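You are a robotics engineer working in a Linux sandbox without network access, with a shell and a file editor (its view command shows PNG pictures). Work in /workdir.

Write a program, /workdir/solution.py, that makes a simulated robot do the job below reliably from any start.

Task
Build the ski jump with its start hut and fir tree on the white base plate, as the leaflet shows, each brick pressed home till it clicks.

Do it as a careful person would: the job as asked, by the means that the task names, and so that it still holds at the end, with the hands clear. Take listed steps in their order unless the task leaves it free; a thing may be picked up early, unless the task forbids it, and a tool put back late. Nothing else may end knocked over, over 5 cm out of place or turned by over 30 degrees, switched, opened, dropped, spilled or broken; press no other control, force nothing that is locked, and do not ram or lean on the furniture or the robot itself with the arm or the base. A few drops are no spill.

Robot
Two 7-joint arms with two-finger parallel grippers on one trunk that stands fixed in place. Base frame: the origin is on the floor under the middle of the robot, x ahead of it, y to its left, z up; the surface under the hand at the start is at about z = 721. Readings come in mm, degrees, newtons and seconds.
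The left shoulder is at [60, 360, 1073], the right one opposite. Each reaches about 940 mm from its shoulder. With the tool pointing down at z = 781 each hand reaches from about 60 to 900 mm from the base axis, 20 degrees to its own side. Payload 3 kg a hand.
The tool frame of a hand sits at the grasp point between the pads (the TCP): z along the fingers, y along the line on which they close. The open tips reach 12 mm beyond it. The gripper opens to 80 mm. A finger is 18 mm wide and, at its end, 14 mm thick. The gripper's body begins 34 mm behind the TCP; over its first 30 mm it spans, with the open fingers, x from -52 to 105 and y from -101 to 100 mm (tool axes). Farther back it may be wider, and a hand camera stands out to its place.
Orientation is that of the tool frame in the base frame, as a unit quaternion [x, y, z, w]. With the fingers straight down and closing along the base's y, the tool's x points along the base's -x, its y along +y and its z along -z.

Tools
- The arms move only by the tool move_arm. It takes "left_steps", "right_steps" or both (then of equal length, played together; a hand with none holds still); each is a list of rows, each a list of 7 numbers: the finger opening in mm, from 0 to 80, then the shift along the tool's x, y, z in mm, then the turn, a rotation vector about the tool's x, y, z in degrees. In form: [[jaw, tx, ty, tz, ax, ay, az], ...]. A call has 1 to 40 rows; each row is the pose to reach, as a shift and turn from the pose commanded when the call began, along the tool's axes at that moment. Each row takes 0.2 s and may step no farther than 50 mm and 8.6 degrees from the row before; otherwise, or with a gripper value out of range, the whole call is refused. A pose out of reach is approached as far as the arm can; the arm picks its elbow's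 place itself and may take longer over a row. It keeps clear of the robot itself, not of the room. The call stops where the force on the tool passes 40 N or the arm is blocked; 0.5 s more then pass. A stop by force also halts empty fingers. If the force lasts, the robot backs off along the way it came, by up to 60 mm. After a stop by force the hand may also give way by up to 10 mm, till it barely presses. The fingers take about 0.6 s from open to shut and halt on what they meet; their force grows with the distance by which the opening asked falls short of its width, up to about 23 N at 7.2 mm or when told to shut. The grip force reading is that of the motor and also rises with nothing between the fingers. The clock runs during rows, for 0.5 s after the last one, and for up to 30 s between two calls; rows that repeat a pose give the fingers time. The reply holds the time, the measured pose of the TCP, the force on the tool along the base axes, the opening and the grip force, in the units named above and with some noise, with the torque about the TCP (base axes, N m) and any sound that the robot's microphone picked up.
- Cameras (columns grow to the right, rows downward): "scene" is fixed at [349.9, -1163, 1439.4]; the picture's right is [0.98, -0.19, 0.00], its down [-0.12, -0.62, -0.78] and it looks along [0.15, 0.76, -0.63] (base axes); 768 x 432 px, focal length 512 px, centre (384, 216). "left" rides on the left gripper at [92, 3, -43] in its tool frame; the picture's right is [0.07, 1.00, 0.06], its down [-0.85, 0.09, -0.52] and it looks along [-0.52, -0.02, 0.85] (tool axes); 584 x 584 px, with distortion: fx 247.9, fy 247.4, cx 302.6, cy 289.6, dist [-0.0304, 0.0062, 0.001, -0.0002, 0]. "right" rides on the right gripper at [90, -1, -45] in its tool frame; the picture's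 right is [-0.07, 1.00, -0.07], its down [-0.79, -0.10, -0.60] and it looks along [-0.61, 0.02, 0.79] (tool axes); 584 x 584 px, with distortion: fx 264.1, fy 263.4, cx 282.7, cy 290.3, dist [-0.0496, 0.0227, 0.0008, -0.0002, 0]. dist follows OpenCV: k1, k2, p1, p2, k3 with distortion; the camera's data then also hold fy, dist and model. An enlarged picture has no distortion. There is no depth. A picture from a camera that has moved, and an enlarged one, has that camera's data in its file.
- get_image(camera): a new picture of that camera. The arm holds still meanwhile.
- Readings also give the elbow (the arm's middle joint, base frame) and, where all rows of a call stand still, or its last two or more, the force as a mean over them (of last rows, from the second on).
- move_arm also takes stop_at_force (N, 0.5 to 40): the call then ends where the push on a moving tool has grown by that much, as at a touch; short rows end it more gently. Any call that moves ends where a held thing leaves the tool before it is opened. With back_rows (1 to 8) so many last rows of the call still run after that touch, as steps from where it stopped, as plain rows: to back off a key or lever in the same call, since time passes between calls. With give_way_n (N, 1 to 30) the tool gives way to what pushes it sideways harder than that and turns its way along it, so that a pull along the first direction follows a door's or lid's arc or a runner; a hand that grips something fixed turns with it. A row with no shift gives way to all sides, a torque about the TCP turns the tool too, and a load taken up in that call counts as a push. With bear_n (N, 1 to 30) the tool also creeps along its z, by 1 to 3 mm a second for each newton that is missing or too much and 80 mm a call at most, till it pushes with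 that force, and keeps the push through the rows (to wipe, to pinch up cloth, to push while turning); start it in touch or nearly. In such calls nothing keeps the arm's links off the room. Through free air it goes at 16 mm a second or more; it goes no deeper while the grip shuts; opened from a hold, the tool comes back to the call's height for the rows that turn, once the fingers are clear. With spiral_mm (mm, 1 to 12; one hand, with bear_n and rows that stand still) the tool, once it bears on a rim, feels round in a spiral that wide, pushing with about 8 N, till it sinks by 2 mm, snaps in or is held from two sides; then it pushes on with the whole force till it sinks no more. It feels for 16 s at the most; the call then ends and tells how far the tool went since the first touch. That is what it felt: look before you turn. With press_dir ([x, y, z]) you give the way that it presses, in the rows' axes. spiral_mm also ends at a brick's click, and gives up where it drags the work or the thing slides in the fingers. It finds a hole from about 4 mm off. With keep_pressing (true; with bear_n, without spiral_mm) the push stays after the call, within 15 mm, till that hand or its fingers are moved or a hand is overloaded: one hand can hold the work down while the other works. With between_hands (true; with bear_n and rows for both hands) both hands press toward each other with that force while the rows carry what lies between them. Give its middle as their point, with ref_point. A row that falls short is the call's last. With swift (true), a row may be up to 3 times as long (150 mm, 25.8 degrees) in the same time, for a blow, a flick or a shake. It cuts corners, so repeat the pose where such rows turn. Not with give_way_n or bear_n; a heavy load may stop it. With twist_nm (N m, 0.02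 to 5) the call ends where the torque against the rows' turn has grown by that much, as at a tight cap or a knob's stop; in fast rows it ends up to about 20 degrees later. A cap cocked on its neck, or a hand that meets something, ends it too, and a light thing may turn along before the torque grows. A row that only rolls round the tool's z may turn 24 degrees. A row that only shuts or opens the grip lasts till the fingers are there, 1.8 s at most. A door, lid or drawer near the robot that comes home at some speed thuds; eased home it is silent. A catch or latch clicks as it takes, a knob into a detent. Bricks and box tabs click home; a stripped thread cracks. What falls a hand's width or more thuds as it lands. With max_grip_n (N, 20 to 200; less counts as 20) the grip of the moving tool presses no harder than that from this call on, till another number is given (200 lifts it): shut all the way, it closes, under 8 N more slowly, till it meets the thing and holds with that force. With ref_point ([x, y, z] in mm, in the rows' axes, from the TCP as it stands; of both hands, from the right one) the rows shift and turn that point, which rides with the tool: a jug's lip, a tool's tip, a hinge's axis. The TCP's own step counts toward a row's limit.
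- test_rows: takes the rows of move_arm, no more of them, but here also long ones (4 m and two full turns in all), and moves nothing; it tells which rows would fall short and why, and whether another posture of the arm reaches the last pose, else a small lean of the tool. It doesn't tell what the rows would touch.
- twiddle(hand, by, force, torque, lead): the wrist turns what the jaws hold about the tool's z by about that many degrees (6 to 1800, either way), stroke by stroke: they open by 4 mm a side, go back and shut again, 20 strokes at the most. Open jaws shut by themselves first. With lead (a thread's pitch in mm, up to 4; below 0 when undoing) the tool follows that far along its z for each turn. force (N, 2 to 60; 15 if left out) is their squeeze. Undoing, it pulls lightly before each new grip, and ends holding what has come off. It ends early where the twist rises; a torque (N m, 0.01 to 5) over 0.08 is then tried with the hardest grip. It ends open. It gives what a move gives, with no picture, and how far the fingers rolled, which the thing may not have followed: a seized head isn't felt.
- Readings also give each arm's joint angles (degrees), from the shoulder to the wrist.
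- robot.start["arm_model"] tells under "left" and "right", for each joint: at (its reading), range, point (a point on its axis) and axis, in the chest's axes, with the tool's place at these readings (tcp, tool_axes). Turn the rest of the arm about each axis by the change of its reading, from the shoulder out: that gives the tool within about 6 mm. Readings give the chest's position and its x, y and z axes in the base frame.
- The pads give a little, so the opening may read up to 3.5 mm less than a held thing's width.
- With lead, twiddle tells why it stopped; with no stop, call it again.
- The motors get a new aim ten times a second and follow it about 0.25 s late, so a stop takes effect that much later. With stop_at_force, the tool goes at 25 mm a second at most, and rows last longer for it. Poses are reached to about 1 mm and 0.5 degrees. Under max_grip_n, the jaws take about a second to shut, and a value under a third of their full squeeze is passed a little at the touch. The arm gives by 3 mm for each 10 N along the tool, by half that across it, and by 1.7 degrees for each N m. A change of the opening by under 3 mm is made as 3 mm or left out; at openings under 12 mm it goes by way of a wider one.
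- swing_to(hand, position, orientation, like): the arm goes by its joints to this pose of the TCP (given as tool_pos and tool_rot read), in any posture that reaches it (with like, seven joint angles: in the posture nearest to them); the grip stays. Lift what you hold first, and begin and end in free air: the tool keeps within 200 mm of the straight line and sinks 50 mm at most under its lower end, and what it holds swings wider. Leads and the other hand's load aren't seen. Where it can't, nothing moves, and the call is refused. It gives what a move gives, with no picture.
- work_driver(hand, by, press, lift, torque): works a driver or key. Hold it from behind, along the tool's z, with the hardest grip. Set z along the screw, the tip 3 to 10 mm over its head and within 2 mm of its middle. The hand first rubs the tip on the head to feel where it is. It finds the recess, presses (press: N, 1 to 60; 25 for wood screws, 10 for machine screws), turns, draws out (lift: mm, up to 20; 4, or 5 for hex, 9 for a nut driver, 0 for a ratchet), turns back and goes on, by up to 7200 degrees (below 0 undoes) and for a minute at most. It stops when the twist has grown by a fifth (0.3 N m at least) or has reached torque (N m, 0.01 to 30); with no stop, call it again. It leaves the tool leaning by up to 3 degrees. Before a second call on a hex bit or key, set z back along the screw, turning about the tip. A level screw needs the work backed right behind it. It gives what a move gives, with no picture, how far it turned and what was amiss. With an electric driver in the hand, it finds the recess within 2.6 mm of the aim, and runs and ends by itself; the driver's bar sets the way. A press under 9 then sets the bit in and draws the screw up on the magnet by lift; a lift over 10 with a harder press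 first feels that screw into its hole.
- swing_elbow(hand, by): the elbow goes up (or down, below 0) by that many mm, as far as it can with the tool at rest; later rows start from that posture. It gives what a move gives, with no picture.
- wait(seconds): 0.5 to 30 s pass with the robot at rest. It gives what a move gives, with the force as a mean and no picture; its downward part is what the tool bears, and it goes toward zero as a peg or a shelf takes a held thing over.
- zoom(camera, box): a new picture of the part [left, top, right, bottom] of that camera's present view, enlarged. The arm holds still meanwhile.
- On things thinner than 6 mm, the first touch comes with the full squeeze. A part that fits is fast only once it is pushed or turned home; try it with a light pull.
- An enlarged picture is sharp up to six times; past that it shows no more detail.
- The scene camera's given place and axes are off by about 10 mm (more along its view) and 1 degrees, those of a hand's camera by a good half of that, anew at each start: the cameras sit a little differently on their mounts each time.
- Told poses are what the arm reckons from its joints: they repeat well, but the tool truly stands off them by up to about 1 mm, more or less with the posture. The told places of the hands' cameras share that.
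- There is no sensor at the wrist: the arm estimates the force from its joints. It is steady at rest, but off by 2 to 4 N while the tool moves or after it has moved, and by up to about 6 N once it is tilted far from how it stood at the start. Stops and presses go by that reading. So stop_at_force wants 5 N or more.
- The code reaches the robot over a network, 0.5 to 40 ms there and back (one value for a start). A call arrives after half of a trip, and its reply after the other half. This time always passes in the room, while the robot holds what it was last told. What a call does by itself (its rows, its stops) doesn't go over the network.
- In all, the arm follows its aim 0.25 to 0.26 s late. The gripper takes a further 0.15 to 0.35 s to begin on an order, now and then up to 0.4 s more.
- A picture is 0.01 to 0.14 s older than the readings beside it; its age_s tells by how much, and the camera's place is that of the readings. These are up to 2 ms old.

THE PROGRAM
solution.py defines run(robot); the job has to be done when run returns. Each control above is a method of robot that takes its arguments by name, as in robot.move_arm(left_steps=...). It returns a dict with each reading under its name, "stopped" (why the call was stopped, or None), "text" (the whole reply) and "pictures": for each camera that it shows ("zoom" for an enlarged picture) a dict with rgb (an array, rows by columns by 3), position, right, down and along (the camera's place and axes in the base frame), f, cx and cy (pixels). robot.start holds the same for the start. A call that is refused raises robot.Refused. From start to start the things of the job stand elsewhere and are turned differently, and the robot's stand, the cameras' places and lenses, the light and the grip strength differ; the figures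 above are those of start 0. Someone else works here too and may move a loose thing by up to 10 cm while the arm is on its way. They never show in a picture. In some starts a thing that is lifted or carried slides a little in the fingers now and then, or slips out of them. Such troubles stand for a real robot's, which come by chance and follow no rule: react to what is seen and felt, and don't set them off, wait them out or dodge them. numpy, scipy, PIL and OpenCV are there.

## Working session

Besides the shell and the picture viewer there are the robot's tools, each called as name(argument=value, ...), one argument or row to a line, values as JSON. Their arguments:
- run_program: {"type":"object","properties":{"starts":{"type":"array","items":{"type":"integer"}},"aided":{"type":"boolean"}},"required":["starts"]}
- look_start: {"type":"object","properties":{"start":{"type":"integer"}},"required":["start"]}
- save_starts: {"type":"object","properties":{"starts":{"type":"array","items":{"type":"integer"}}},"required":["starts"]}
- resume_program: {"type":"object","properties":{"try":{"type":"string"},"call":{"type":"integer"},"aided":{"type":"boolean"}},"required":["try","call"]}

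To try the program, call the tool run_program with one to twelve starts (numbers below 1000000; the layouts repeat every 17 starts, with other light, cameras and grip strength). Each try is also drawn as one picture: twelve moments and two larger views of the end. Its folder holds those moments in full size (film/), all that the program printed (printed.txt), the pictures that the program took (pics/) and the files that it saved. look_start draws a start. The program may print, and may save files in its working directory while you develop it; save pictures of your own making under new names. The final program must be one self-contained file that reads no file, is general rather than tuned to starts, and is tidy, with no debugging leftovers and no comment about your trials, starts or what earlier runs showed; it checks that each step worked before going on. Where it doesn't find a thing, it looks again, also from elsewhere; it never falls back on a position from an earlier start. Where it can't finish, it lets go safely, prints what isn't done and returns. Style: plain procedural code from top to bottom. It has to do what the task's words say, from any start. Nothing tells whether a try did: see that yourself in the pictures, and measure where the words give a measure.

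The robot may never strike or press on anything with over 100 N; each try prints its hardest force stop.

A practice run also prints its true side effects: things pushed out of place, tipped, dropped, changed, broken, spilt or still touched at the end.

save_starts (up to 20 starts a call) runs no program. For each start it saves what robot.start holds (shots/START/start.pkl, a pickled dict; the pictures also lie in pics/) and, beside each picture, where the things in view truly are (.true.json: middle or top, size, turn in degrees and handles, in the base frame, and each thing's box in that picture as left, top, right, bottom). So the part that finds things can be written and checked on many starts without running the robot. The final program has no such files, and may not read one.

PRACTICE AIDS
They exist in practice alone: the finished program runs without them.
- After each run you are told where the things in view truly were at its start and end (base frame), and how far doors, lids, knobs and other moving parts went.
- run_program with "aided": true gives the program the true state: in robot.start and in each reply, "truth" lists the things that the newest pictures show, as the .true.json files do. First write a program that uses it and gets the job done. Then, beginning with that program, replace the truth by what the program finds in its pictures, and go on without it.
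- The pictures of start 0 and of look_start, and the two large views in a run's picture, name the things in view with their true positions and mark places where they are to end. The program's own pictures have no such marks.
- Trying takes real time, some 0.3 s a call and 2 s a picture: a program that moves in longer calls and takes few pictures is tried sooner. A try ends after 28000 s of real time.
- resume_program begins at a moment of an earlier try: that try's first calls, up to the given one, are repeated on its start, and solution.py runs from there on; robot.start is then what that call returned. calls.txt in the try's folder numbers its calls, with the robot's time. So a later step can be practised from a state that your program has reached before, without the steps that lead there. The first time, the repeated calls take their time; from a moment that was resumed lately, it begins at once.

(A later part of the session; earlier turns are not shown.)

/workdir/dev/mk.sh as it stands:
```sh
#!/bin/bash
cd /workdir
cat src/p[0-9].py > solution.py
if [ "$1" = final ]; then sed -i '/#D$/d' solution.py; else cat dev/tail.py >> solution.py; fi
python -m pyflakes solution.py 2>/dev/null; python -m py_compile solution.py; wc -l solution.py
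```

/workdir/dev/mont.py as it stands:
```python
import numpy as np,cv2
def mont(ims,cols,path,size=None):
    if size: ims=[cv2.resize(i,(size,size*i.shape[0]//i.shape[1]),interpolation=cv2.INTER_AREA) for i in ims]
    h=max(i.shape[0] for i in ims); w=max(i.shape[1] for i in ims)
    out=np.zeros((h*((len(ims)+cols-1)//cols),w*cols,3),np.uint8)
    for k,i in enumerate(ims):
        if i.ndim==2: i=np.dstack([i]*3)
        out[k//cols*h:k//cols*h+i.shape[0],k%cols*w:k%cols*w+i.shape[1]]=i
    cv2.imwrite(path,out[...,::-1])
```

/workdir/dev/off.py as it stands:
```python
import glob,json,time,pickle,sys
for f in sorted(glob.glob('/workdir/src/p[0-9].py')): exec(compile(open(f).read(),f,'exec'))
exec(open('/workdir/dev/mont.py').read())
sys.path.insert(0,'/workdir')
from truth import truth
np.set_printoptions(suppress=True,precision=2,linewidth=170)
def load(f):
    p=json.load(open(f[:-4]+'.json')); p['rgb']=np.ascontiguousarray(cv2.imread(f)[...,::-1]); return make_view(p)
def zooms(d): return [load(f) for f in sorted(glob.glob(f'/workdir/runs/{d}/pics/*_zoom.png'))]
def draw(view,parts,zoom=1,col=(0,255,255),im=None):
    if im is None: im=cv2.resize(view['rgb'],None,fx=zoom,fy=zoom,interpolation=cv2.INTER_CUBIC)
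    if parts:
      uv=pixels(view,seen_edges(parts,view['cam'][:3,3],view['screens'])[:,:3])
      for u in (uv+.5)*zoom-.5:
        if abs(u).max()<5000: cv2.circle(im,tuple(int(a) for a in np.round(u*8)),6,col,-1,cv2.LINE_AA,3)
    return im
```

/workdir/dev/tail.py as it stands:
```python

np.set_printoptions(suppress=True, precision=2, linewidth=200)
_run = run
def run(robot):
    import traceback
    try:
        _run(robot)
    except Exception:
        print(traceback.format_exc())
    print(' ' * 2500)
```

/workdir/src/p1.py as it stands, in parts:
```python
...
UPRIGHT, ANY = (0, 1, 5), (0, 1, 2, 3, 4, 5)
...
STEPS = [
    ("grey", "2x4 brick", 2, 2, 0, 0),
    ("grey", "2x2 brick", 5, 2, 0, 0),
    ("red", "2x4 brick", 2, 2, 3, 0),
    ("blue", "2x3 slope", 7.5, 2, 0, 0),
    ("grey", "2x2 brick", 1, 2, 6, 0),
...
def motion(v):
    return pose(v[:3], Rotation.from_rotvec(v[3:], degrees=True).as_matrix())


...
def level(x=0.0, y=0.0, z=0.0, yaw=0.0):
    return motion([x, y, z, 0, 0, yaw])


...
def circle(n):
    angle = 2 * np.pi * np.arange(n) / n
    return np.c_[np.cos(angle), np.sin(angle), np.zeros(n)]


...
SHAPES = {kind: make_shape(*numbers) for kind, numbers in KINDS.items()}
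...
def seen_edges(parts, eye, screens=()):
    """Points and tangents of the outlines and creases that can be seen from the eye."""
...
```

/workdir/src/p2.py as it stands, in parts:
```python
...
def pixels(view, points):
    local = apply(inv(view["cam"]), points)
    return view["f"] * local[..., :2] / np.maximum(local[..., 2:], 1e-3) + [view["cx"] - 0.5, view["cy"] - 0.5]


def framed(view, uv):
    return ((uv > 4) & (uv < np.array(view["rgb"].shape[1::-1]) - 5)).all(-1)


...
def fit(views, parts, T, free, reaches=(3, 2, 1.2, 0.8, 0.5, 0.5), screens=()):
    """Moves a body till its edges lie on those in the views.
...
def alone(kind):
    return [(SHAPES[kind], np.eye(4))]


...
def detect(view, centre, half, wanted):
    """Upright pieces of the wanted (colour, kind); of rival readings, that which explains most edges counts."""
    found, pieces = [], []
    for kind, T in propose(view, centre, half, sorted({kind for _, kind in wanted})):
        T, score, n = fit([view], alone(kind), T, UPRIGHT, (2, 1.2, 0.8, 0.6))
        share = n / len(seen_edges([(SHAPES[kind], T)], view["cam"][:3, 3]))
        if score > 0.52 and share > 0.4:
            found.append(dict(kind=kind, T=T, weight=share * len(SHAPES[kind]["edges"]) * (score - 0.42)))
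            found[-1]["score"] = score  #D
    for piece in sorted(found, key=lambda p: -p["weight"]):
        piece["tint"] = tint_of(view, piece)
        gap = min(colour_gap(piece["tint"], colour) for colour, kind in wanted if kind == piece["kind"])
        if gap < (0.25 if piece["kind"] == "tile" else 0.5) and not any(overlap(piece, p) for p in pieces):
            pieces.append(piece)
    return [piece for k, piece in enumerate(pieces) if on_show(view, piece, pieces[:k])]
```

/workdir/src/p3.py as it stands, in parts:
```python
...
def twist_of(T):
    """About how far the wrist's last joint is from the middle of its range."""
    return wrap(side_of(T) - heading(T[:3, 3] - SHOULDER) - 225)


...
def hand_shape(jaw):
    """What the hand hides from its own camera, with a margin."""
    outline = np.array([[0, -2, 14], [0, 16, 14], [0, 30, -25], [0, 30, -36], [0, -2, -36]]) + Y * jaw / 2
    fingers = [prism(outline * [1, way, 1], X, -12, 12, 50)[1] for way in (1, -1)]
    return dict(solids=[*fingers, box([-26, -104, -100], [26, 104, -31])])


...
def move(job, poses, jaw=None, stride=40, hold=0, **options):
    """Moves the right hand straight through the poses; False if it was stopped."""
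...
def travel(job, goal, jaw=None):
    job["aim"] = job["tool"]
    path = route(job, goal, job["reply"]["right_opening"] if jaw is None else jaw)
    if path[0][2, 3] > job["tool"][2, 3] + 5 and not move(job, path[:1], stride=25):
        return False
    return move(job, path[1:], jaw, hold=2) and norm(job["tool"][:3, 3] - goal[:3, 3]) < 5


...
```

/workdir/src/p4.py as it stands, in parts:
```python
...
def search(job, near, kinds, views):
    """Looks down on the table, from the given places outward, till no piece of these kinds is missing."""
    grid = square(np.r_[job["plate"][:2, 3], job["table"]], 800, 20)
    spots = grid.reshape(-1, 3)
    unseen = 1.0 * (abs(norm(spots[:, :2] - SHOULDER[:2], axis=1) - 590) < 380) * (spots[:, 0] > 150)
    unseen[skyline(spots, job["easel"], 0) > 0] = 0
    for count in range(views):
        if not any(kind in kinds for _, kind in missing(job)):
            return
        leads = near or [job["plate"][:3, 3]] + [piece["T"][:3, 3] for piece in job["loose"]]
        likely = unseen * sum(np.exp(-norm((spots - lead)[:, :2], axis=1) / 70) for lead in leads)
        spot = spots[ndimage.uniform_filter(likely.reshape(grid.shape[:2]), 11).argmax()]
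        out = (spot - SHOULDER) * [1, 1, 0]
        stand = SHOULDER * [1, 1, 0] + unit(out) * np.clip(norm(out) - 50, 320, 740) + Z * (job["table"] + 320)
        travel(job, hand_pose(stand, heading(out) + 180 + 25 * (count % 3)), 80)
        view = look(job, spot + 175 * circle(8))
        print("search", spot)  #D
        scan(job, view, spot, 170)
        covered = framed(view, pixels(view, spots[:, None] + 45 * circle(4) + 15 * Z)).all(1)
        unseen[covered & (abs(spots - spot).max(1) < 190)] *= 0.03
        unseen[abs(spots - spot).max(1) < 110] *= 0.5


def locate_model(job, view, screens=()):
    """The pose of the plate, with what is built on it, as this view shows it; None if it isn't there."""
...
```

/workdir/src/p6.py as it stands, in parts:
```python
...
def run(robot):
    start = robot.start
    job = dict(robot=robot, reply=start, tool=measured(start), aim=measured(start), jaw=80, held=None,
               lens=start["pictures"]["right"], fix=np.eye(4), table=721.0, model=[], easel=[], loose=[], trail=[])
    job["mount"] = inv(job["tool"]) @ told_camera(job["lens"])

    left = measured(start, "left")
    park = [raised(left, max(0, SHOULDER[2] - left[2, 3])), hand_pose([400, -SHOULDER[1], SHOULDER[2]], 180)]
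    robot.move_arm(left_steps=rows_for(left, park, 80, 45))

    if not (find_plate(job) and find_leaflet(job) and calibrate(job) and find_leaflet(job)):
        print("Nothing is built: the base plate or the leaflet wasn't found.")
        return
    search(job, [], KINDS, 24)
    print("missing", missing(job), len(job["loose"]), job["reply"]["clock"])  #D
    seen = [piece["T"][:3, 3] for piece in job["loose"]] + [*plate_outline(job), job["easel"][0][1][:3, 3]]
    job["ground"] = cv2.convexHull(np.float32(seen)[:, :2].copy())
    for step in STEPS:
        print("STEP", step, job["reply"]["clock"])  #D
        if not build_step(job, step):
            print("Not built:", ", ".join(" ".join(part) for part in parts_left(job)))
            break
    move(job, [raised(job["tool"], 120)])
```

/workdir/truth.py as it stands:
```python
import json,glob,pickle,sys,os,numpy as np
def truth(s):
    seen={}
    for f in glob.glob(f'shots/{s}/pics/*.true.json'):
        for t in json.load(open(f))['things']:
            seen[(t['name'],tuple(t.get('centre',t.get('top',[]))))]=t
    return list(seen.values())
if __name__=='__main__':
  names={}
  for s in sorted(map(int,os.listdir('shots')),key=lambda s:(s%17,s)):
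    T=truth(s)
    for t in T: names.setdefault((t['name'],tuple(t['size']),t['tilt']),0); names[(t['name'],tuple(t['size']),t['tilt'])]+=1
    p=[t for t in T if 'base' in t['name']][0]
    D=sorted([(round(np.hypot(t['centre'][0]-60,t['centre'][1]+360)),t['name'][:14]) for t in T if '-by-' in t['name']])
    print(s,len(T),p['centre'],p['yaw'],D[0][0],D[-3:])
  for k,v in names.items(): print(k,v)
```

```bash
cd /workdir && cat > dev/ed.py <<'EOF'
import glob
def rep(a,b,n=1):
    hits=[f for f in sorted(glob.glob('/workdir/src/p[0-9].py')) if a in open(f).read()]
    tot=sum(open(f).read().count(a) for f in hits)
    assert tot==n or (n==0 and tot>0),(tot,a)
    for f in hits:
        s=open(f).read(); open(f,'w').write(s.replace(a,b))
def fn(name,new):
    import re
    for f in sorted(glob.glob('/workdir/src/p[0-9].py')):
        s=open(f).read(); m=re.search(r'^def '+name+r'\(.*?(?=\n\n\n|\n\n\Z|\n\Z)',s,re.S|re.M)
        if m:
            e=m.end()+(3 if not new.strip() and s[m.end():m.end()+3]=='\n\n\n' else 0)
            open(f,'w').write(s[:m.start()]+new.strip('\n')+s[e:]); return
    raise KeyError(name)
EOF
python - <<'EOF'
exec(open('/workdir/dev/ed.py').read())
rep('''            found.append(dict(kind=kind, T=T, weight=share * len(SHAPES[kind]["edges"]) * (score - 0.42)))''','''            found.append(dict(kind=kind, T=T, weight=share * len(seen_edges(alone(kind), 1e4 * Z)) * (score - 0.4)))''')
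rep('''        likely = unseen * sum(np.exp(-norm((spots - lead)[:, :2], axis=1) / 70) for lead in leads)''','''        likely = unseen * sum(np.exp(-(norm((spots - lead)[:, :2], axis=1) / 130) ** 2) for lead in leads)''')
rep('''    return move(job, path[1:], jaw, hold=2) and norm(job["tool"][:3, 3] - goal[:3, 3]) < 5''','''    moved = move(job, path[1:], jaw, hold=2)
    print("     at", job["tool"][:3, 3].round(), "off", round(norm(job["tool"][:3, 3] - goal[:3, 3]), 1), "tw", round(twist_of(goal)), np.round(job["reply"]["right_joint angles"]))  #D
    return moved and norm(job["tool"][:3, 3] - goal[:3, 3]) < 5''')
rep('''        print("STEP", step, job["reply"]["clock"])  #D''','''        print("STEP", step, job["reply"]["clock"]); dump(job)  #D''')
EOF
cat >> dev/tail.py <<'EOF'
def dump(job):
    import pickle
    pickle.dump({k: v for k, v in job.items() if k not in ('robot', 'lens', 'reply')}, open(f'job{len(job["model"]) - 1:02d}.pkl', 'wb'))
EOF
cat > dev/t5.py <<'EOF'
exec(open('/workdir/dev/off.py').read())
V=zooms('015_start0')[10:34]
for v in V:
    v['cam']=v['told']@motion([-2.42,-2.61,17.34,-0.08,-0.06,-0.19])
    for c in ([587,-703,52],[401,-417,82],[547,-156,43],[335,-141,66]):
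        T=level(c[0],c[1],721.1,c[2])
        if framed(v,pixels(v,T[:3,3]+25*circle(8))).all():
            print(c,[round(fit([v],alone(k),T,UPRIGHT)[1],2) for k in('2x2 brick','round brick')],[(p['kind'],round(p['weight'])) for p in detect(v,T[:3,3],30,[a[:2] for a in STEPS])])
EOF
python dev/t5.py; dev/mk.sh
```

```text
[587, -703, 52] [0.81, 0.61] [('2x2 brick', 73)]
[547, -156, 43] [0.79, 0.56] [('2x2 brick', 70)]
[547, -156, 43] [0.76, 0.53] [('2x2 brick', 64)]
[335, -141, 66] [0.49, 0.8] [('round brick', 54)]
[401, -417, 82] [0.72, 0.56] [('2x2 brick', 57)]
[335, -141, 66] [0.45, 0.86] [('round brick', 62)]
[587, -703, 52] [0.77, 0.53] [('2x2 brick', 67)]
[547, -156, 43] [0.85, 0.66] [('2x2 brick', 81)]
[401, -417, 82] [0.88, 0.69] [('2x2 brick', 86)]
[335, -141, 66] [0.4, 0.65] [('round brick', 34)]
[587, -703, 52] [0.83, 0.67] [('2x2 brick', 77)]
1126 solution.py
```

run_program(
  starts=[0,1,2],
  aided=true,
)

```text
start 0: the program ran to its end; ended at 216 s after 171 calls; force stops 1, the hardest at 70 N; side effects: none; picture: runs/016_start0/film.png
truly, at the start (base frame, mm): white base plate middle [567.0, -448.0, 727.0], turned 130.0 degrees; grey two-by-four brick middle [541.0, -629.0, 733.0], turned 136.0 degrees; grey two-by-two brick middle [401.0, -418.0, 733.0], turned 82.0 degrees; blue two-by-three sloped brick middle [388.0, -249.0, 733.0], turned -58.0 degrees; red two-by-four brick middle [648.0, -668.0, 733.0], turned -125.0 degrees; blue two-by-three sloped brick middle [702.0, -613.0, 733.0], turned 59.0 degrees; grey two-by-two brick middle [586.0, -704.0, 733.0], turned 142.0 degrees; blue two-by-three sloped brick middle [782.0, -771.0, 733.0], turned -55.0 degrees; blue one-by-two building tile middle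 [349.0, -337.0, 724.0], turned -86.0 degrees; orange two-by-two sloped brick middle [519.0, -551.0, 733.0], turned 93.0 degrees; yellow three-by-four building plate middle [796.0, -636.0, 727.0], turned 25.0 degrees; red one-by-two window frame middle [641.0, -577.0, 743.0], turned -51.0 degrees; red one-by-two window frame middle [435.0, -138.0, 743.0], turned 139.0 degrees; black two-by-four building plate middle [282.0, -148.0, 727.0], turned -54.0 degrees; brown two-by-two brick middle [484.0, -265.0, 733.0], turned -61.0 degrees; red two-by-two sloped brick middle [527.0, -307.0, 733.0], turned 92.0 degrees
truly, at the end (base frame, mm): white base plate middle [568.0, -448.0, 727.0], turned 129.0 degrees; grey two-by-four brick middle [503.0, -418.0, 739.0], turned -51.0 degrees; grey two-by-two brick middle [533.0, -456.0, 739.0], turned -51.0 degrees; blue two-by-three sloped brick middle [558.0, -488.0, 744.0], turned -51.0 degrees; red two-by-four brick middle [503.0, -418.0, 759.0], turned 129.0 degrees; blue two-by-three sloped brick middle [702.0, -613.0, 733.0], turned 59.0 degrees; grey two-by-two brick middle [586.0, -704.0, 733.0], turned 142.0 degrees; blue two-by-three sloped brick middle [782.0, -771.0, 733.0], turned -55.0 degrees; blue one-by-two building tile middle [349.0, -337.0, 724.0], turned -86.0 degrees; orange two-by-two sloped brick middle [552.0, -599.0, 733.0], turned 94.0 degrees; yellow three-by-four building plate middle [796.0, -636.0, 727.0], turned 25.0 degrees; red one-by-two window frame middle [641.0, -577.0, 743.0], turned -51.0 degrees; red one-by-two window frame middle [435.0, -138.0, 743.0], turned 139.0 degrees; black two-by-four building plate middle [282.0, -148.0, 727.0], turned -54.0 degrees; brown two-by-two brick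 middle [484.0, -265.0, 733.0], turned -61.0 degrees; red two-by-two sloped brick middle [527.0, -307.0, 733.0], turned 92.0 degrees

start 1: the program ran to its end; ended at 453 s after 438 calls; force stops 0; side effects: none; picture: runs/016_start1/film.png
truly, at the start (base frame, mm): white base plate middle [625.0, -280.0, 730.0], turned 139.0 degrees; grey two-by-four brick middle [364.0, -89.0, 737.0], turned 115.0 degrees; grey two-by-two brick middle [453.0, -278.0, 737.0], turned 144.0 degrees; blue two-by-three sloped brick middle [797.0, -569.0, 737.0], turned -114.0 degrees; red two-by-four brick middle [389.0, -33.0, 737.0], turned -46.0 degrees; blue two-by-three sloped brick middle [673.0, -496.0, 737.0], turned 131.0 degrees; grey two-by-two brick middle [537.0, -36.0, 737.0], turned 152.0 degrees; blue two-by-three sloped brick middle [709.0, -574.0, 737.0], turned -37.0 degrees; blue one-by-two building tile middle [475.0, -133.0, 728.0], turned -49.0 degrees; orange two-by-two sloped brick middle [847.0, -453.0, 737.0], turned 156.0 degrees; yellow three-by-four building plate middle [927.0, -470.0, 730.0], turned -45.0 degrees; red one-by-two window frame middle [657.0, -434.0, 746.0], turned -49.0 degrees; red one-by-two window frame middle [506.0, -85.0, 746.0], turned 138.0 degrees; black two-by-four building plate middle [304.0, -110.0, 730.0], turned -66.0 degrees; brown two-by-two brick middle [456.0, -22.0, 737.0], turned -26.0 degrees; red two-by-two sloped brick middle [525.0, -174.0, 737.0], turned 127.0 degrees
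truly, at the end (base frame, mm): white base plate middle [617.0, -273.0, 730.0], turned 138.0 degrees; grey two-by-four brick middle [548.0, -254.0, 743.0], turned -42.0 degrees; grey two-by-two brick middle [584.0, -286.0, 743.0], turned -42.0 degrees; blue two-by-three sloped brick middle [613.0, -313.0, 743.0], turned -42.0 degrees; red two-by-four brick middle [548.0, -254.0, 762.0], turned 138.0 degrees; blue two-by-three sloped brick middle [590.0, -291.0, 762.0], turned -42.0 degrees; grey two-by-two brick middle [536.0, -243.0, 782.0], turned 138.0 degrees; blue two-by-three sloped brick middle [709.0, -574.0, 737.0], turned -37.0 degrees; blue one-by-two building tile middle [640.0, -334.0, 739.0], turned 44.0 degrees; orange two-by-two sloped brick middle [847.0, -453.0, 737.0], turned 156.0 degrees; yellow three-by-four building plate middle [927.0, -470.0, 730.0], turned -45.0 degrees; red one-by-two window frame middle [657.0, -434.0, 746.0], turned -49.0 degrees; red one-by-two window frame middle [506.0, -85.0, 746.0], turned 138.0 degrees; black two-by-four building plate middle [304.0, -110.0, 730.0], turned -66.0 degrees; brown two-by-two brick middle [456.0, -22.0, 737.0], turned -26.0 degrees; red two-by-two sloped brick middle [525.0, -174.0, 737.0], turned 127.0 degrees

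start 2: the program ran to its end; ended at 257 s after 296 calls; force stops 0; side effects: none; picture: runs/016_start2/film.png
truly, at the start (base frame, mm): white base plate middle [615.0, -395.0, 726.0], turned 116.0 degrees; grey two-by-four brick middle [824.0, -725.0, 732.0], turned 92.0 degrees; grey two-by-two brick middle [555.0, -217.0, 732.0], turned 140.0 degrees; blue two-by-three sloped brick middle [429.0, -214.0, 732.0], turned -31.0 degrees; red two-by-four brick middle [325.0, -101.0, 732.0], turned -64.0 degrees; blue two-by-three sloped brick middle [485.0, -113.0, 732.0], turned 107.0 degrees; grey two-by-two brick middle [699.0, -666.0, 732.0], turned 119.0 degrees; blue two-by-three sloped brick middle [635.0, -710.0, 732.0], turned 126.0 degrees; blue one-by-two building tile middle [441.0, -131.0, 724.0], turned -40.0 degrees; orange two-by-two sloped brick middle [448.0, -389.0, 732.0], turned 141.0 degrees; yellow three-by-four building plate middle [732.0, -530.0, 726.0], turned -50.0 degrees; red one-by-two window frame middle [524.0, -519.0, 742.0], turned -40.0 degrees; red one-by-two window frame middle [397.0, -252.0, 742.0], turned 150.0 degrees; black two-by-four building plate middle [419.0, -43.0, 726.0], turned -55.0 degrees; brown two-by-two brick middle [492.0, -8.0, 732.0], turned -19.0 degrees; red two-by-two sloped brick middle [589.0, -634.0, 732.0], turned 127.0 degrees
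truly, at the end (base frame, mm): white base plate middle [615.0, -395.0, 726.0], turned 116.0 degrees; grey two-by-four brick middle [824.0, -725.0, 732.0], turned 92.0 degrees; grey two-by-two brick middle [555.0, -217.0, 732.0], turned 140.0 degrees; blue two-by-three sloped brick middle [429.0, -214.0, 732.0], turned -31.0 degrees; red two-by-four brick middle [325.0, -101.0, 732.0], turned -64.0 degrees; blue two-by-three sloped brick middle [485.0, -113.0, 732.0], turned 107.0 degrees; grey two-by-two brick middle [714.0, -669.0, 732.0], turned 120.0 degrees; blue two-by-three sloped brick middle [635.0, -710.0, 732.0], turned 126.0 degrees; blue one-by-two building tile middle [441.0, -131.0, 724.0], turned -40.0 degrees; orange two-by-two sloped brick middle [448.0, -389.0, 732.0], turned 141.0 degrees; yellow three-by-four building plate middle [732.0, -530.0, 726.0], turned -50.0 degrees; red one-by-two window frame middle [524.0, -519.0, 742.0], turned -40.0 degrees; red one-by-two window frame middle [397.0, -252.0, 742.0], turned 150.0 degrees; black two-by-four building plate middle [419.0, -43.0, 726.0], turned -55.0 degrees; brown two-by-two brick middle [492.0, -8.0, 732.0], turned -19.0 degrees; red two-by-two sloped brick middle [589.0, -634.0, 732.0], turned 127.0 degrees
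```

```bash
cd /workdir && cat > dev/lg <<'EOF'
#!/bin/bash
cut -c1-230 /workdir/runs/$1/printed.txt | grep -v '^ *$' | sed 's/  */ /g; s/\[ /[/g; s/\. / /g; s/\.\]/]/g'
EOF
chmod +x dev/lg; dev/lg 016_start0 | grep -v -e ' new ' -e '^cal ' -e '^search' -e steer | awk '/STEP/{n++} n>=1' | grep -v -e ' down' -e shut | tail -75
```

```text
 press -1.2 [-0.02 -0.55 2.54 0.14 0.08 -0.05] [-2.5 0.1 9.5]
 press -3.2 [-0.02 -0.65 0.24 0.14 0.08 -0.05] [-3 0.6 9.5]
 heard click
 press -5.2 [0.08 -0.65 -0.26 0.19 -0.08 -0.05] [-1 -0.1 11.3]
 model [0.18 -0.45 -0.11 -0.07 -0.02 -0.42] 0.75 2135
 seated [0.68 0.1 -0.4 0.24 0.26 0.1 ] 0.8
STEP ('red', '2x4 brick', 2, 2, 3, 0) 124.3
 take 2x4 brick [648.96 -666.85 54.93] twist 37 cost 0.92 jaw 45.5 G [0 0 19.01 -0 -0 180 ]
 at [649 -667 788] off 1.1 tw 37 [-41 44 15 99 -16 39 -73]
 seen [0.52 0.41 -0.2 -0.19] 0.83
 at [502 -418 795] off 1.3 tw -88 [-4 18 -3 146 2 16 42]
 in hand [-0.24 0.07 -4.61 -0.08 -0.75 -0.1 ] 0.89 2
 model [0.38 -0.13 0.21 -0.03 -0.09 0.03] 0.79 1051
 slack 26.4 side -180 twist -88 [-4.4, 17.8, -2.6, 146.5, 2.5, 15.8, 41.8]
 press 2.8 [-0.11 0.14 3.31 0.06 0.1 -0.21] [0 0.1 1.4]
 press 0.8 [-0.11 0.14 3.11 -0.09 0.04 -0.21] [-1.9 0 7.7]
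 press -1.2 [-0.01 0.14 3.01 -0.09 0.04 -0.21] [-3 0 10.9]
 press -3.2 [-0.11 0.14 2.81 -0.04 -0.11 -0.11] [-2.2 -0.3 15.2]
 press -5.2 [0.19 0.04 2.61 0.01 -0 -0.11] [-3.1 2.2 19.9]
 heard click
 press -7.2 [-0.11 0.34 -0.49 -0.08 -0.21 -0.11] [-2.5 0.6 17.6]
 model [-0.75 0.22 -0.04 -0.06 -0.09 -0.64] 0.74 1741
 seated [0.52 0.08 -0.25 0.19 -0.32 0.07] 0.84
STEP ('blue', '2x3 slope', 7.5, 2, 0, 0) 150.2
 take 2x3 slope [388.26 -248.27 -58.26] twist 58 cost 0.88 jaw 45.5 G [0 0 19.01 -0 0 0 ]
 at [387 -248 791] off 1.6 tw 58 [-18 12 27 162 -38 9 -76]
 seen [-0.44 0.17 -0.07 -0.06] 0.89
 at [556 -486 775] off 0.6 tw 98 [-44 31 26 131 -34 24 -118]
 in hand [-0.47 0.01 0.27 -0.03 0.14 -0.05] 0.89 1
 model [0.04 0.16 0.01 0.02 0.06 0.03] 0.78 1550
 slack 2.4 side 0 twist 98 [-44.4, 30.9, 26.1, 131.4, -34.0, 24.2, -118.5]
 press 2.8 [0.36 -0.88 4.26 -0.12 -0.22 0.05] [-0.4 0.1 2.4]
 press 0.8 [0.66 -0.78 4.06 0.28 0.35 0.05] [-0.7 -1.2 8.1]
 press -1.2 [0.56 -0.78 4.06 0.08 0.19 -0.05] [-1.2 -1 12.3]
 press -3.2 [0.66 -0.78 4.06 0.03 0.09 -0.05] [-3.1 -0.1 16.9]
 press -5.2 [0.66 -0.78 3.96 0.03 0.09 -0.05] [-4.7 0.1 22.3]
 press -7.2 [0.56 -0.78 3.06 -0.02 -0.01 0.05] [-3.1 0.1 23.5]
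 press -9.2 [0.56 -0.78 2.66 -0.02 -0.01 0.05] [-4.3 0.3 27.3]
 press -11.2 [0.56 -0.78 2.56 -0.07 -0.12 0.05] [-4.1 0.4 33.3]
 STOP 175.0 stopped in row 1 (right hand): the force on the tool passed its limit at 70 N (the readings are from after the stop); the commanded pose is now the measured one [556.5 -486.8 744.1] [-0.3 -0.7 1.9]
 press -2.4 [-0.24 -0.58 -2.44 -0.02 -0.01 0.05] [-0.8 -1.6 2.5]
 model [-0.04 -0.18 -0 -0.01 0.07 0.03] 0.78 1929
 seated [0.96 -0.49 3.75 -0.47 0.67 0.19] 0.84
 at [546 -473 789] off 0.4 tw 97 [-45 28 28 135 -33 24 -118]
 press 3.0 [0.33 0.02 4.22 0.31 -0.15 0.07] [-1.2 -0.5 3.9]
 press 1.0 [0.43 0.02 4.12 0.31 -0.15 0.07] [-2.4 -0.1 7.4]
 press -1.0 [0.73 0.02 4.12 0.1 0.21 -0.03] [-1.1 -0.4 11.3]
 press -3.0 [0.73 0.02 4.12 0.05 0.1 -0.03] [-3.4 0 17 ]
 press -5.0 [0.73 0.02 4.12 0.05 0.1 -0.03] [-5.1 0.3 22.1]
 press -7.0 [0.73 0.02 4.12 0.1 -0.05 -0.03] [-3.8 2.1 26.2]
 press -9.0 [0.73 0.02 4.02 -0.05 -0.1 -0.03] [-5.8 0.3 31.1]
 press -10.6 [0.73 0.12 4.02 0 -0.26 0.07] [-5 0.4 35.3]
 model [-0.24 0.43 0.03 -0.01 0.02 0.02] 0.77 2088
 seated [1.02 -0.33 3.79 0 -0.98 0.08] 0.87
 at [547 -473 788] off 0.8 tw 97 [-45 28 28 134 -33 24 -118]
 press 3.0 [-0.67 -0.24 4.39 -0.15 -0.05 0.06] [-0.8 -0.1 3.3]
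 press 1.0 [-0.57 -0.24 4.29 -0.15 -0.05 0.06] [-2.4 0.1 7.5]
 press -1.0 [-0.17 -0.64 4.19 -0.1 -0.21 0.06] [-3.5 0.1 12.9]
 press -3.0 [-0.07 -0.64 4.19 -0.15 -0.31 0.06] [-3.8 0.3 17.3]
 press -5.0 [-0.17 -0.64 4.19 -0.25 -0.52 0.06] [-2.6 0.4 21.3]
 press -7.0 [-0.07 -0.64 4.09 -0.25 -0.52 0.06] [-4.3 0.9 26.6]
 press -9.0 [-0.07 -0.64 4.09 -0.4 -0.57 0.06] [-2.9 0.9 30.5]
 press -10.8 [-0.07 -0.64 4.09 -0.4 -0.57 0.06] [-4.6 1.3 35.8]
 model [0.68 0.41 -0.1 -0.02 0.01 0.05] 0.77 2047
 seated [0.71 -0.46 3.75 0.11 -0.88 0.04] 0.87
 at [548 -473 788] off 0.3 tw 97 [-45 28 28 135 -33 24 -118]
 press 3.0 [-0.64 -0.14 4.29 -0.05 0.15 0.01] [-0.6 -0.2 2.6]
 press 1.0 [-0.64 -0.14 4.29 -0.16 0.2 0.01] [-2.2 0.1 7.1]
 press -1.0 [-0.44 -0.24 4.19 -0.16 0.2 0.01] [-3.7 0.3 12.2]
 press -3.0 [-0.34 -0.24 4.19 -0.26 -0 0.01] [-2.9 0.3 16.4]
 press -5.0 [-0.34 -0.24 4.19 -0.26 -0 0.01] [-4.9 0.8 21.6]
 press -7.0 [-0.34 -0.24 4.09 -0.36 -0.21 0.01] [-4.3 0.7 26.2]
 press -9.0 [-0.34 -0.24 4.09 -0.36 -0.21 0.01] [-5.6 1.2 30.7]
 press -10.8 [-0.34 -0.24 4.09 -0.46 -0.42 0.01] [-4.9 1.5 35.6]
Not built: blue 2x3 slope, grey 2x2 brick, blue 2x3 slope, blue tile, blue 2x3 slope, yellow 3x4 plate, orange 2x2 slope, red window, red window, brown 2x2 brick, black 2x4 plate, red 2x2 slope, red 2x2 slope, green 4x4 plate, gre
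```

```bash
cd /workdir && dev/lg 016_start0 | grep steer | tail -6;  dev/lg 016_start1 | awk '/STEP/{n++} n>=1' | grep -v -e ' down' -e shut -e steer -e ' press' -e ' model' -e heard | cut -c1-120 | head -110
```

```text
 steer [0.29 0.44 6.61 0.06 0.1 -0.21] [0.2 0.7 -0.7]
 steer [0.09 0.34 5.51 0.06 0.1 -0.21] [0.2 0.7 -0.5]
 steer [-0.01 0.14 4.31 -0.04 0.15 -0.21] [0.3 1.1 -0.4]
 steer [0.36 0.72 6.56 -0.12 -0.22 0.05] [0.4 1 -0.6]
 steer [0.46 0.62 5.36 -0.12 -0.22 0.05] [0.3 1.2 -0.5]
 steer [0.16 -0.88 4.66 -0.12 -0.22 0.05] [0.5 0.9 -0.6]
STEP ('grey', '2x4 brick', 2, 2, 0, 0) 57.2
 take 2x4 brick [364.21 -89.94 115.2 ] twist 119 cost 1.4 jaw 77.5 G [0 0 19.01 -0 0 -90 ]
 at [365 -90 793] off 0.9 tw 119 [-4 20 36 151 -43 17 -132]
 seen [1.59 -0.28 -0.23 0.02] 0.89
 at [556 -262 778] off 0.3 tw -7 [4 26 6 134 -8 20 -32]
 in hand [0.08 0.85 -0.07 0.15 0.16 -0.17] 0.8 1
 slack 2.9 side -90 twist -7 [3.5, 26.4, 6.5, 134.4, -8.2, 19.5, -32.5]
 seated [0.07 0.43 -0.2 0.27 -0.31 -0.32] 0.77
STEP ('grey', '2x2 brick', 5, 2, 0, 0) 87.5
 take 2x2 brick [453.1 -278.6 53.95] twist 87 cost 0.95 jaw 45.5 G [0 0 19.01 -0 0 -90 ]
 at [453 -278 793] off 0.5 tw 87 [-19 16 25 153 -30 14 -110]
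 seen [1 0.32 -0.17 -0.03] 0.81
 at [593 -294 776] off 0.7 tw -94 [17 30 -9 128 12 23 40]
 in hand [0.87 -0.15 -0.52 -0.11 0.12 -0.3 ] 0.83 1
 slack 3.1 side -180 twist -94 [16.9, 29.8, -8.6, 128.1, 11.5, 22.8, 40.3]
 seated [0.63 -0 -0.5 0.09 0.29 -0.08] 0.77
STEP ('red', '2x4 brick', 2, 2, 3, 0) 115.4
 take 2x4 brick [389.39 -34.38 133.55] twist 44 cost 0.91 jaw 45.5 G [0 0 19.01 -0 -0 180 ]
 at [390 -34 792] off 1.0 tw 44 [13 23 27 142 -31 20 -66]
 seen [1.74 -1.23 -0.49 -0.05] 0.79
 at [555 -262 797] off 1.4 tw -98 [20 23 -8 135 7 22 48]
 in hand [1.12 -0.08 0.57 0.05 -0.27 -0.21] 0.86 1
 slack 21.2 side -180 twist -98 [20.1, 23.3, -7.8, 135.4, 7.0, 22.0, 48.5]
 seated [0.69 -0.07 -0.35 0.37 -0.38 -0.04] 0.8
STEP ('blue', '2x3 slope', 7.5, 2, 0, 0) 146.1
 take 2x3 slope [798.19 -569.29 -114.21] twist 37 cost 1.08 jaw 45.5 G [0 0 19.01 -0 0 0 ]
 at [798 -569 791] off 2.0 tw 37 [-23 62 11 63 -11 56 -77]
 seen [-0.84 -0.56 -0.14 0.2 ] 0.85
 at [621 -320 778] off 0.5 tw 89 [-23 36 25 122 -31 28 -113]
 in hand [0.74 0.26 -0.32 0.32 0.12 -0.33] 0.88 1
 slack 2.9 side 0 twist 89 [-22.8, 35.5, 24.6, 121.7, -30.6, 28.5, -113.0]
 seated [-0.62 -0.02 -0.53 -0.01 0.77 0.01] 0.85
STEP ('grey', '2x2 brick', 1, 2, 6, 0) 171.0
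 take 2x2 brick [537 -36.15 62.53] twist -107 cost 1.56 jaw 41.5 G [0 0 19.01 -0 -0 90 ]
 at [537 -36 794] off 1.0 tw -107 [36 31 -2 120 3 28 59]
 seen [0.98 -0.23 -0.43 -0.1 ] 0.79
 at [543 -252 815] off 1.0 tw -99 [21 20 -8 138 7 23 49]
 in hand [0 -0.08 -0.16 0.2 -0.1 -0.16] 0.85 1
 slack 41.2 side -180 twist -99 [21.2, 19.5, -7.6, 137.9, 7.3, 22.8, 49.1]
 seated [-0.2 -0.05 0.32 0.27 0.15 0.24] 0.82
STEP ('blue', '2x3 slope', 5.5, 2, 3, 0) 195.3
 take 2x3 slope [674.45 -496.25 131.03] twist 99 cost 1.07 jaw 45.5 G [0 0 19.01 -0 -0 180 ]
 at [675 -496 793] off 1.3 tw 99 [-30 40 18 108 -20 36 -130]
 seen [0.77 -0.19 -0 -0.14] 0.84
 at [598 -298 796] off 0.6 tw -93 [19 28 -11 128 12 25 40]
 in hand [0.57 -0.09 -0.44 0.1 0.32 -0.09] 0.86 1
 slack 22.2 side -180 twist -93 [19.2, 27.7, -11.4, 127.8, 11.7, 25.4, 40.0]
 seated [0.61 0.1 -0.55 0.02 0.15 -0.14] 0.69
STEP ('blue', 'tile', 9.5, 2, 0, 90) 224.2
 take tile [476.23 -133.47 131.02] twist -33 cost 1.15 jaw 45.5 G [0 0 14.9 -0 -0 90 ]
 at [475 -134 793] off 1.0 tw -33 [22 21 6 142 -6 18 -8]
 seen [1.08 -0.9 -0.6 -0.16] 0.86
 at [646 -341 775] off 1.7 tw 92 [-15 36 16 117 -20 29 -123]
 in hand [0 1.04 -0.64 1.84 -0.07 0.38] 0.87 1
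 slack -1.0 side 0 twist 91 [-15.4, 36.4, 16.2, 117.2, -20.5, 28.9, -122.6]
 in hand [0 -0.4 0.31 -0.02 0.3 0.28] 0.9 1
 slack -1.4 side -1 twist 91 [-14.1, 36.1, 14.8, 118.2, -22.3, 26.9, -120.2]
 in hand [0 0.15 -0.09 0.1 0.21 0.24] 0.88 1
 slack -1.4 side -1 twist 91 [-14.7, 36.2, 15.5, 117.9, -22.1, 27.3, -120.4]
 in hand [-0 -0.12 0.11 -0.02 0.45 0.48] 0.9 1
 slack -4.6 side -1 twist 90 [-14.7, 36.2, 15.4, 118.2, -22.4, 26.6, -119.5]
 in hand [0 0.11 -0.08 0.07 0.33 0.44] 0.9 1
 slack -1.8 side -2 twist 90 [-13.6, 35.9, 14.3, 118.3, -21.1, 26.3, -120.5]
 in hand [-0 0.06 -0.12 -0.42 0.32 0.04] 0.9 1
 slack -1.7 side -2 twist 90 [-14.1, 35.8, 14.6, 119.0, -21.1, 25.0, -119.8]
 in hand [-0 -0.08 0.16 0.4 0.12 0.31] 0.9 1
 slack -2.0 side -2 twist 90 [-14.4, 35.9, 15.1, 118.6, -21.3, 25.9, -120.2]
 in hand [-0 -1.79 1.26 -2.31 -0.05 -0.1 ] 0.85 1
 slack -6.1 side -2 twist 89 [-14.7, 36.1, 15.4, 118.8, -21.1, 25.1, -119.5]
 in hand [0.01 2.13 -1.38 2.23 0.05 0.03] 0.89 1
 slack -4.7 side -2 twist 89 [-16.5, 36.7, 17.3, 117.8, -19.8, 27.6, -121.9]
 in hand [0.01 -2.15 1.53 -2.18 0.52 0.41] 0.87 1
 slack -3.2 side -3 twist 89 [-15.4, 35.9, 15.9, 119.1, -21.4, 25.0, -119.7]
 in hand [-0 2.13 -1.36 2.39 0.01 0.3 ] 0.89 1
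 slack -2.1 side -3 twist 88 [-16.7, 36.5, 17.3, 118.7, -20.1, 26.4, -120.4]
 in hand [0 -0.23 0.17 -0.12 -0.3 -0.42] 0.9 1
 slack -2.2 side -2 twist 89 [-15.6, 35.5, 16.0, 120.3, -21.9, 23.8, -118.4]
 at [780 -521 792] off 0.7 tw 85 [-22 54 12 80 -14 45 -123]
 take tile [780.43 -520.17 30 ] twist 88 cost 0.99 jaw 45.5 G [0 0 14.9 -0 0 -90 ]
 at [780 -520 793] off 0.5 tw 88 [-22 56 13 76 -14 50 -126]
 seen [-0.93 -1.29 -0.22 -2.5 ] 0.87
 at [642 -336 774] off 1.1 tw 91 [-15 36 16 118 -20 29 -122]
 in hand [-0 1.94 -0.84 1.6 0.28 0.33] 0.89 1
 slack -0.8 side 0 twist 91 [-15.2, 36.2, 16.4, 117.8, -20.3, 28.8, -122.0]
 in hand [-0 -0.22 0.17 -0.07 -0.05 -0.33] 0.87 1
 slack -1.0 side 0 twist 91 [-14.3, 35.7, 15.3, 118.8, -22.0, 26.7, -120.3]
 in hand [-0 -0.28 0.21 -0.08 0.5 0.64] 0.89 1
 slack -1.4 side -1 twist 90 [-14.5, 35.8, 15.5, 118.8, -22.3, 26.7, -120.1]
 in hand [-0 0.23 -0.13 0.19 -0.09 -0.03] 0.88 1
 slack -1.2 side -1 twist 90 [-15.2, 36.0, 16.1, 118.8, -22.1, 26.6, -120.5]
 in hand [-0 -0.25 0.15 -0.22 0.17 0.17] 0.86 1
 slack -1.4 side -1 twist 90 [-15.0, 35.9, 15.9, 118.8, -22.4, 26.4, -119.6]
 in hand [0 -1.67 1.21 -1.86 0.15 0.04] 0.87 1
 slack -2.5 side -1 twist 90 [-15.1, 35.8, 16.1, 119.0, -22.7, 26.4, -119.3]
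 in hand [0 2.23 -1.44 2.17 -0.1 0.02] 0.9 1
 slack -1.2 side -1 twist 90 [-16.0, 36.1, 17.0, 118.6, -19.3, 27.8, -122.0]
 in hand [-0 -0.22 0.14 -0.07 0.02 -0.18] 0.9 1
 slack -1.3 side -1 twist 90 [-14.2, 35.3, 15.0, 119.8, -21.8, 25.3, -119.4]
 in hand [0 -0.16 0.13 -0 0.52 0.65] 0.91 1
 slack -4.4 side -1 twist 89 [-14.8, 35.6, 15.7, 119.5, -21.8, 25.9, -119.9]
 in hand [-0 0.1 -0.1 -0.05 -0.06 -0.02] 0.89 1
 slack -1.5 side -1 twist 89 [-15.1, 35.6, 15.9, 119.8, -21.6, 25.0, -119.2]
 in hand [-0 -0.07 0.09 0.11 -0.12 -0.27] 0.9 1
 slack -1.6 side -1 twist 89 [-15.0, 35.4, 15.8, 119.8, -22.3, 25.2, -118.9]
 seated [0.42 0.72 2.52 0.96 2.61 -1.7 ] 0.58
 at [640 -336 774] off 0.4 tw 91 [-16 36 18 118 -21 29 -121]
 seated [0.01 0.47 2.78 2.88 2.19 -1.29] 0.44
 at [639 -336 774] off 0.4 tw 90 [-15 36 16 118 -21 28 -121]
 seated [-0.44 -0.33 3.5 2.93 2.15 -1.41] 0.43
 at [640 -336 774] off 0.9 tw 90 [-16 36 17 118 -21 29 -122]
```

```bash
cd /workdir && dev/lg 016_start2 | awk '/missing/{n++} n>=1' | cut -c1-150 | head -24
```

```text
missing [] 19 72.0
STEP ('grey', '2x4 brick', 2, 2, 0, 0) 72.0
 take 4x4 plate [791.19 -596.58 36.27] twist -81 cost 0.3 jaw 77.5 G [-0 1.66 15.21 -9.42 9.42 89.64]
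 at [791 -594 788] off 2.8 tw -81 [-155 -88 107 72 80 63 10]
 seen [-0.02 -0.41 -0.14 0.02] 0.83
 down [-0.58 -0.68 -0.2 0.35 -0.02 -0.04] [-0.6 -0.8 1.2]
 shut 62.5 43.6 [-0.7 -0.7 1.2]
 put down [489.33 -279.64 720.32 0 0 30 ]
 at [489 -277 787] off 1.4 tw -116 [-81 -67 111 142 85 48 25]
 take 2x2 brick [698.78 -665.95 28.43] twist -81 cost 0.0 jaw 45.5 G [-0 0 13.6 -0 -0 90 ]
 at [698 -666 788] off 1.0 tw -81 [-160 -80 111 82 76 71 4]
 seen [-0.23 -0.34 -0.23 0.06] 0.86
 down [-0.04 0.39 -0.81 0 0 -0.01] [-0.2 0.1 0.6]
 shut 31.9 43.4 [0.1 0.2 0.2]
 put down [714.33 -669.64 720.32 0 0 30 ]
 at [715 -670 786] off 0.6 tw -80 [-163 -81 112 76 75 72 5]
 take 2x2 brick [714.33 -669.64 30 ] twist -80 cost 0.0 jaw 45.5 G [-0 0 13.6 -0 -0 90 ]
 at [715 -670 789] off 0.9 tw -80 [-162 -83 109 76 78 74 5]
 seen [-1.6 -0.61 -0.37 0.36] 0.85
 down [0.12 0.13 0.15 0.1 -0.06 -0.05] [0.2 -0.5 0.4]
 shut 31.6 44.2 [0.3 -0.5 0.3]
 put down [714.33 -669.64 720.32 0 0 30 ]
 at [714 -670 786] off 0.9 tw -80 [-162 -83 109 76 78 73 5]
 take 2x2 brick [714.33 -669.64 30 ] twist -80 cost 0.0 jaw 45.5 G [-0 0 13.6 -0 -0 90 ]
```

```bash
cd /workdir && cat >> dev/off.py <<'EOF'
import re
def calls(d): return [(int(a),float(b),c) for a,b,c in re.findall(r'(\d+) ([\d.]+) s (\w+)',open(f'/workdir/runs/{d}/calls.txt').read())]
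def jobof(d,k): return pickle.load(open(f'/workdir/runs/{d}/job{k:02d}.pkl','rb'))
def zfile(d,n): return sorted(glob.glob(f'/workdir/runs/{d}/pics/*_zoom.png'),key=lambda f:int(f.split('/')[-1].split('_')[0]))[n]
def zview(d,n,job,jaw=40):
    v=load(zfile(d,n)); v['tool']=v['told']@inv(job['mount']); v['cam']=v['told']@job['fix']; v['screens']=[(hand_shape(jaw),v['tool'])]; return v
def step_zoom(d):
    clocks=[float(l.split()[-1]) for l in open(f'/workdir/runs/{d}/printed.txt') if l.startswith('STEP')]
    C=calls(d); out=[]
    for c in clocks:
        k=max(i for i,a in enumerate(C) if a[1]<=c+.051 and a[2]=='move_arm')
        out.append(sum(a[2]=='zoom' for a in C[:k+2])-1)
    return out
EOF
cat > dev/t6.py <<'EOF'
exec(open('/workdir/dev/off.py').read())
ims=[]
for d,k in (('016_start0',2),('016_start1',4)):
    job=jobof(d,k); n=step_zoom(d)[k]; v=zview(d,n,job)
    T=locate_model(job,v)
    ims.append(draw(v,[(s,T@a) for s,a in job['model']]))
    v=zview(d,n-2,job,31); ims.append(v['rgb'])
d='016_start1'; n=step_zoom(d)[6]; job=jobof(d,6)
ims+=[zview(d,n+k,job)['rgb'] for k in (2,3)]
mont(ims,3,'pics/m.png')
EOF
python dev/t6.py; dev/lg 016_start1 | awk '/STEP.*tile/{n++} n>=1' | cut -c1-120 | sed -n '5,28p'
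```

```text
   model [ 0.01  0.01  0.04 -0.08 -0.07  0.01] 0.75 2280
   model [-0.    0.   -0.01 -0.04 -0.05 -0.  ] 0.78 2213
 down [-0.69 -0.11 0.01 -0.29 0.13 0.15] [0.6 -0.9 2.6]
 shut 31.0 42.1 [0.6 -1 2.5]
 at [646 -341 775] off 1.7 tw 92 [-15 36 16 117 -20 29 -123]
 in hand [0 1.04 -0.64 1.84 -0.07 0.38] 0.87 1
 model [-0.29 0.4 0.03 0.05 -0.03 0 ] 0.77 1404
 slack -1.0 side 0 twist 91 [-15.4, 36.4, 16.2, 117.2, -20.5, 28.9, -122.6]
 steer [-0.29 -0.17 5.77 0.09 0.24 0.04] [2.2 -0.3 1.6]
 steer [-0.09 -0.27 5.07 0.13 -0.27 0.01] [-0.9 -0.5 1.3]
 steer [-0.09 0.13 5.07 -0.38 -0.32 0 ] [-1.2 -1.6 0.4]
 press 2.8 [0.11 0.03 3.47 -0.33 -0.21 0 ] [1.3 0.6 4 ]
 press 1.3 [0.11 0.03 3.47 -0.38 -0.32 0 ] [0.2 0.3 7.3]
 in hand [0 -0.4 0.31 -0.02 0.3 0.28] 0.9 1
 model [0.01 0.43 0.22 0.03 -0.03 0.1 ] 0.78 1321
 slack -1.4 side -1 twist 91 [-14.1, 36.1, 14.8, 118.2, -22.3, 26.9, -120.2]
 steer [0.85 0.07 6.45 -0.26 0.09 0.18] [0.2 -0.1 3.5]
 steer [-0.05 -0.03 5.95 0.15 0.17 -0.28] [1.9 0.1 2.6]
 steer [-0.15 -0.23 5.05 0.17 -0.08 0.08] [1.1 -0.1 0.8]
 press 2.8 [0.05 -0.03 3.65 0.17 -0.08 0.08] [-1.1 0.1 5 ]
 press 1.7 [0.15 -0.03 3.65 0.17 -0.08 0.08] [-2.3 0.2 7 ]
 in hand [0 0.15 -0.09 0.1 0.21 0.24] 0.88 1
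 model [-0.04 0.37 0.15 0.02 -0.02 -0.04] 0.77 1312
 slack -1.4 side -1 twist 91 [-14.7, 36.2, 15.5, 117.9, -22.1, 27.3, -120.4]
 steer [0.89 0.08 6.72 0.15 -0.04 -0.25] [1.6 -2.1 0.5]
 steer [-0.11 0.08 5.82 -0.48 -0.04 0.25] [2.1 -0.4 3.2]
```

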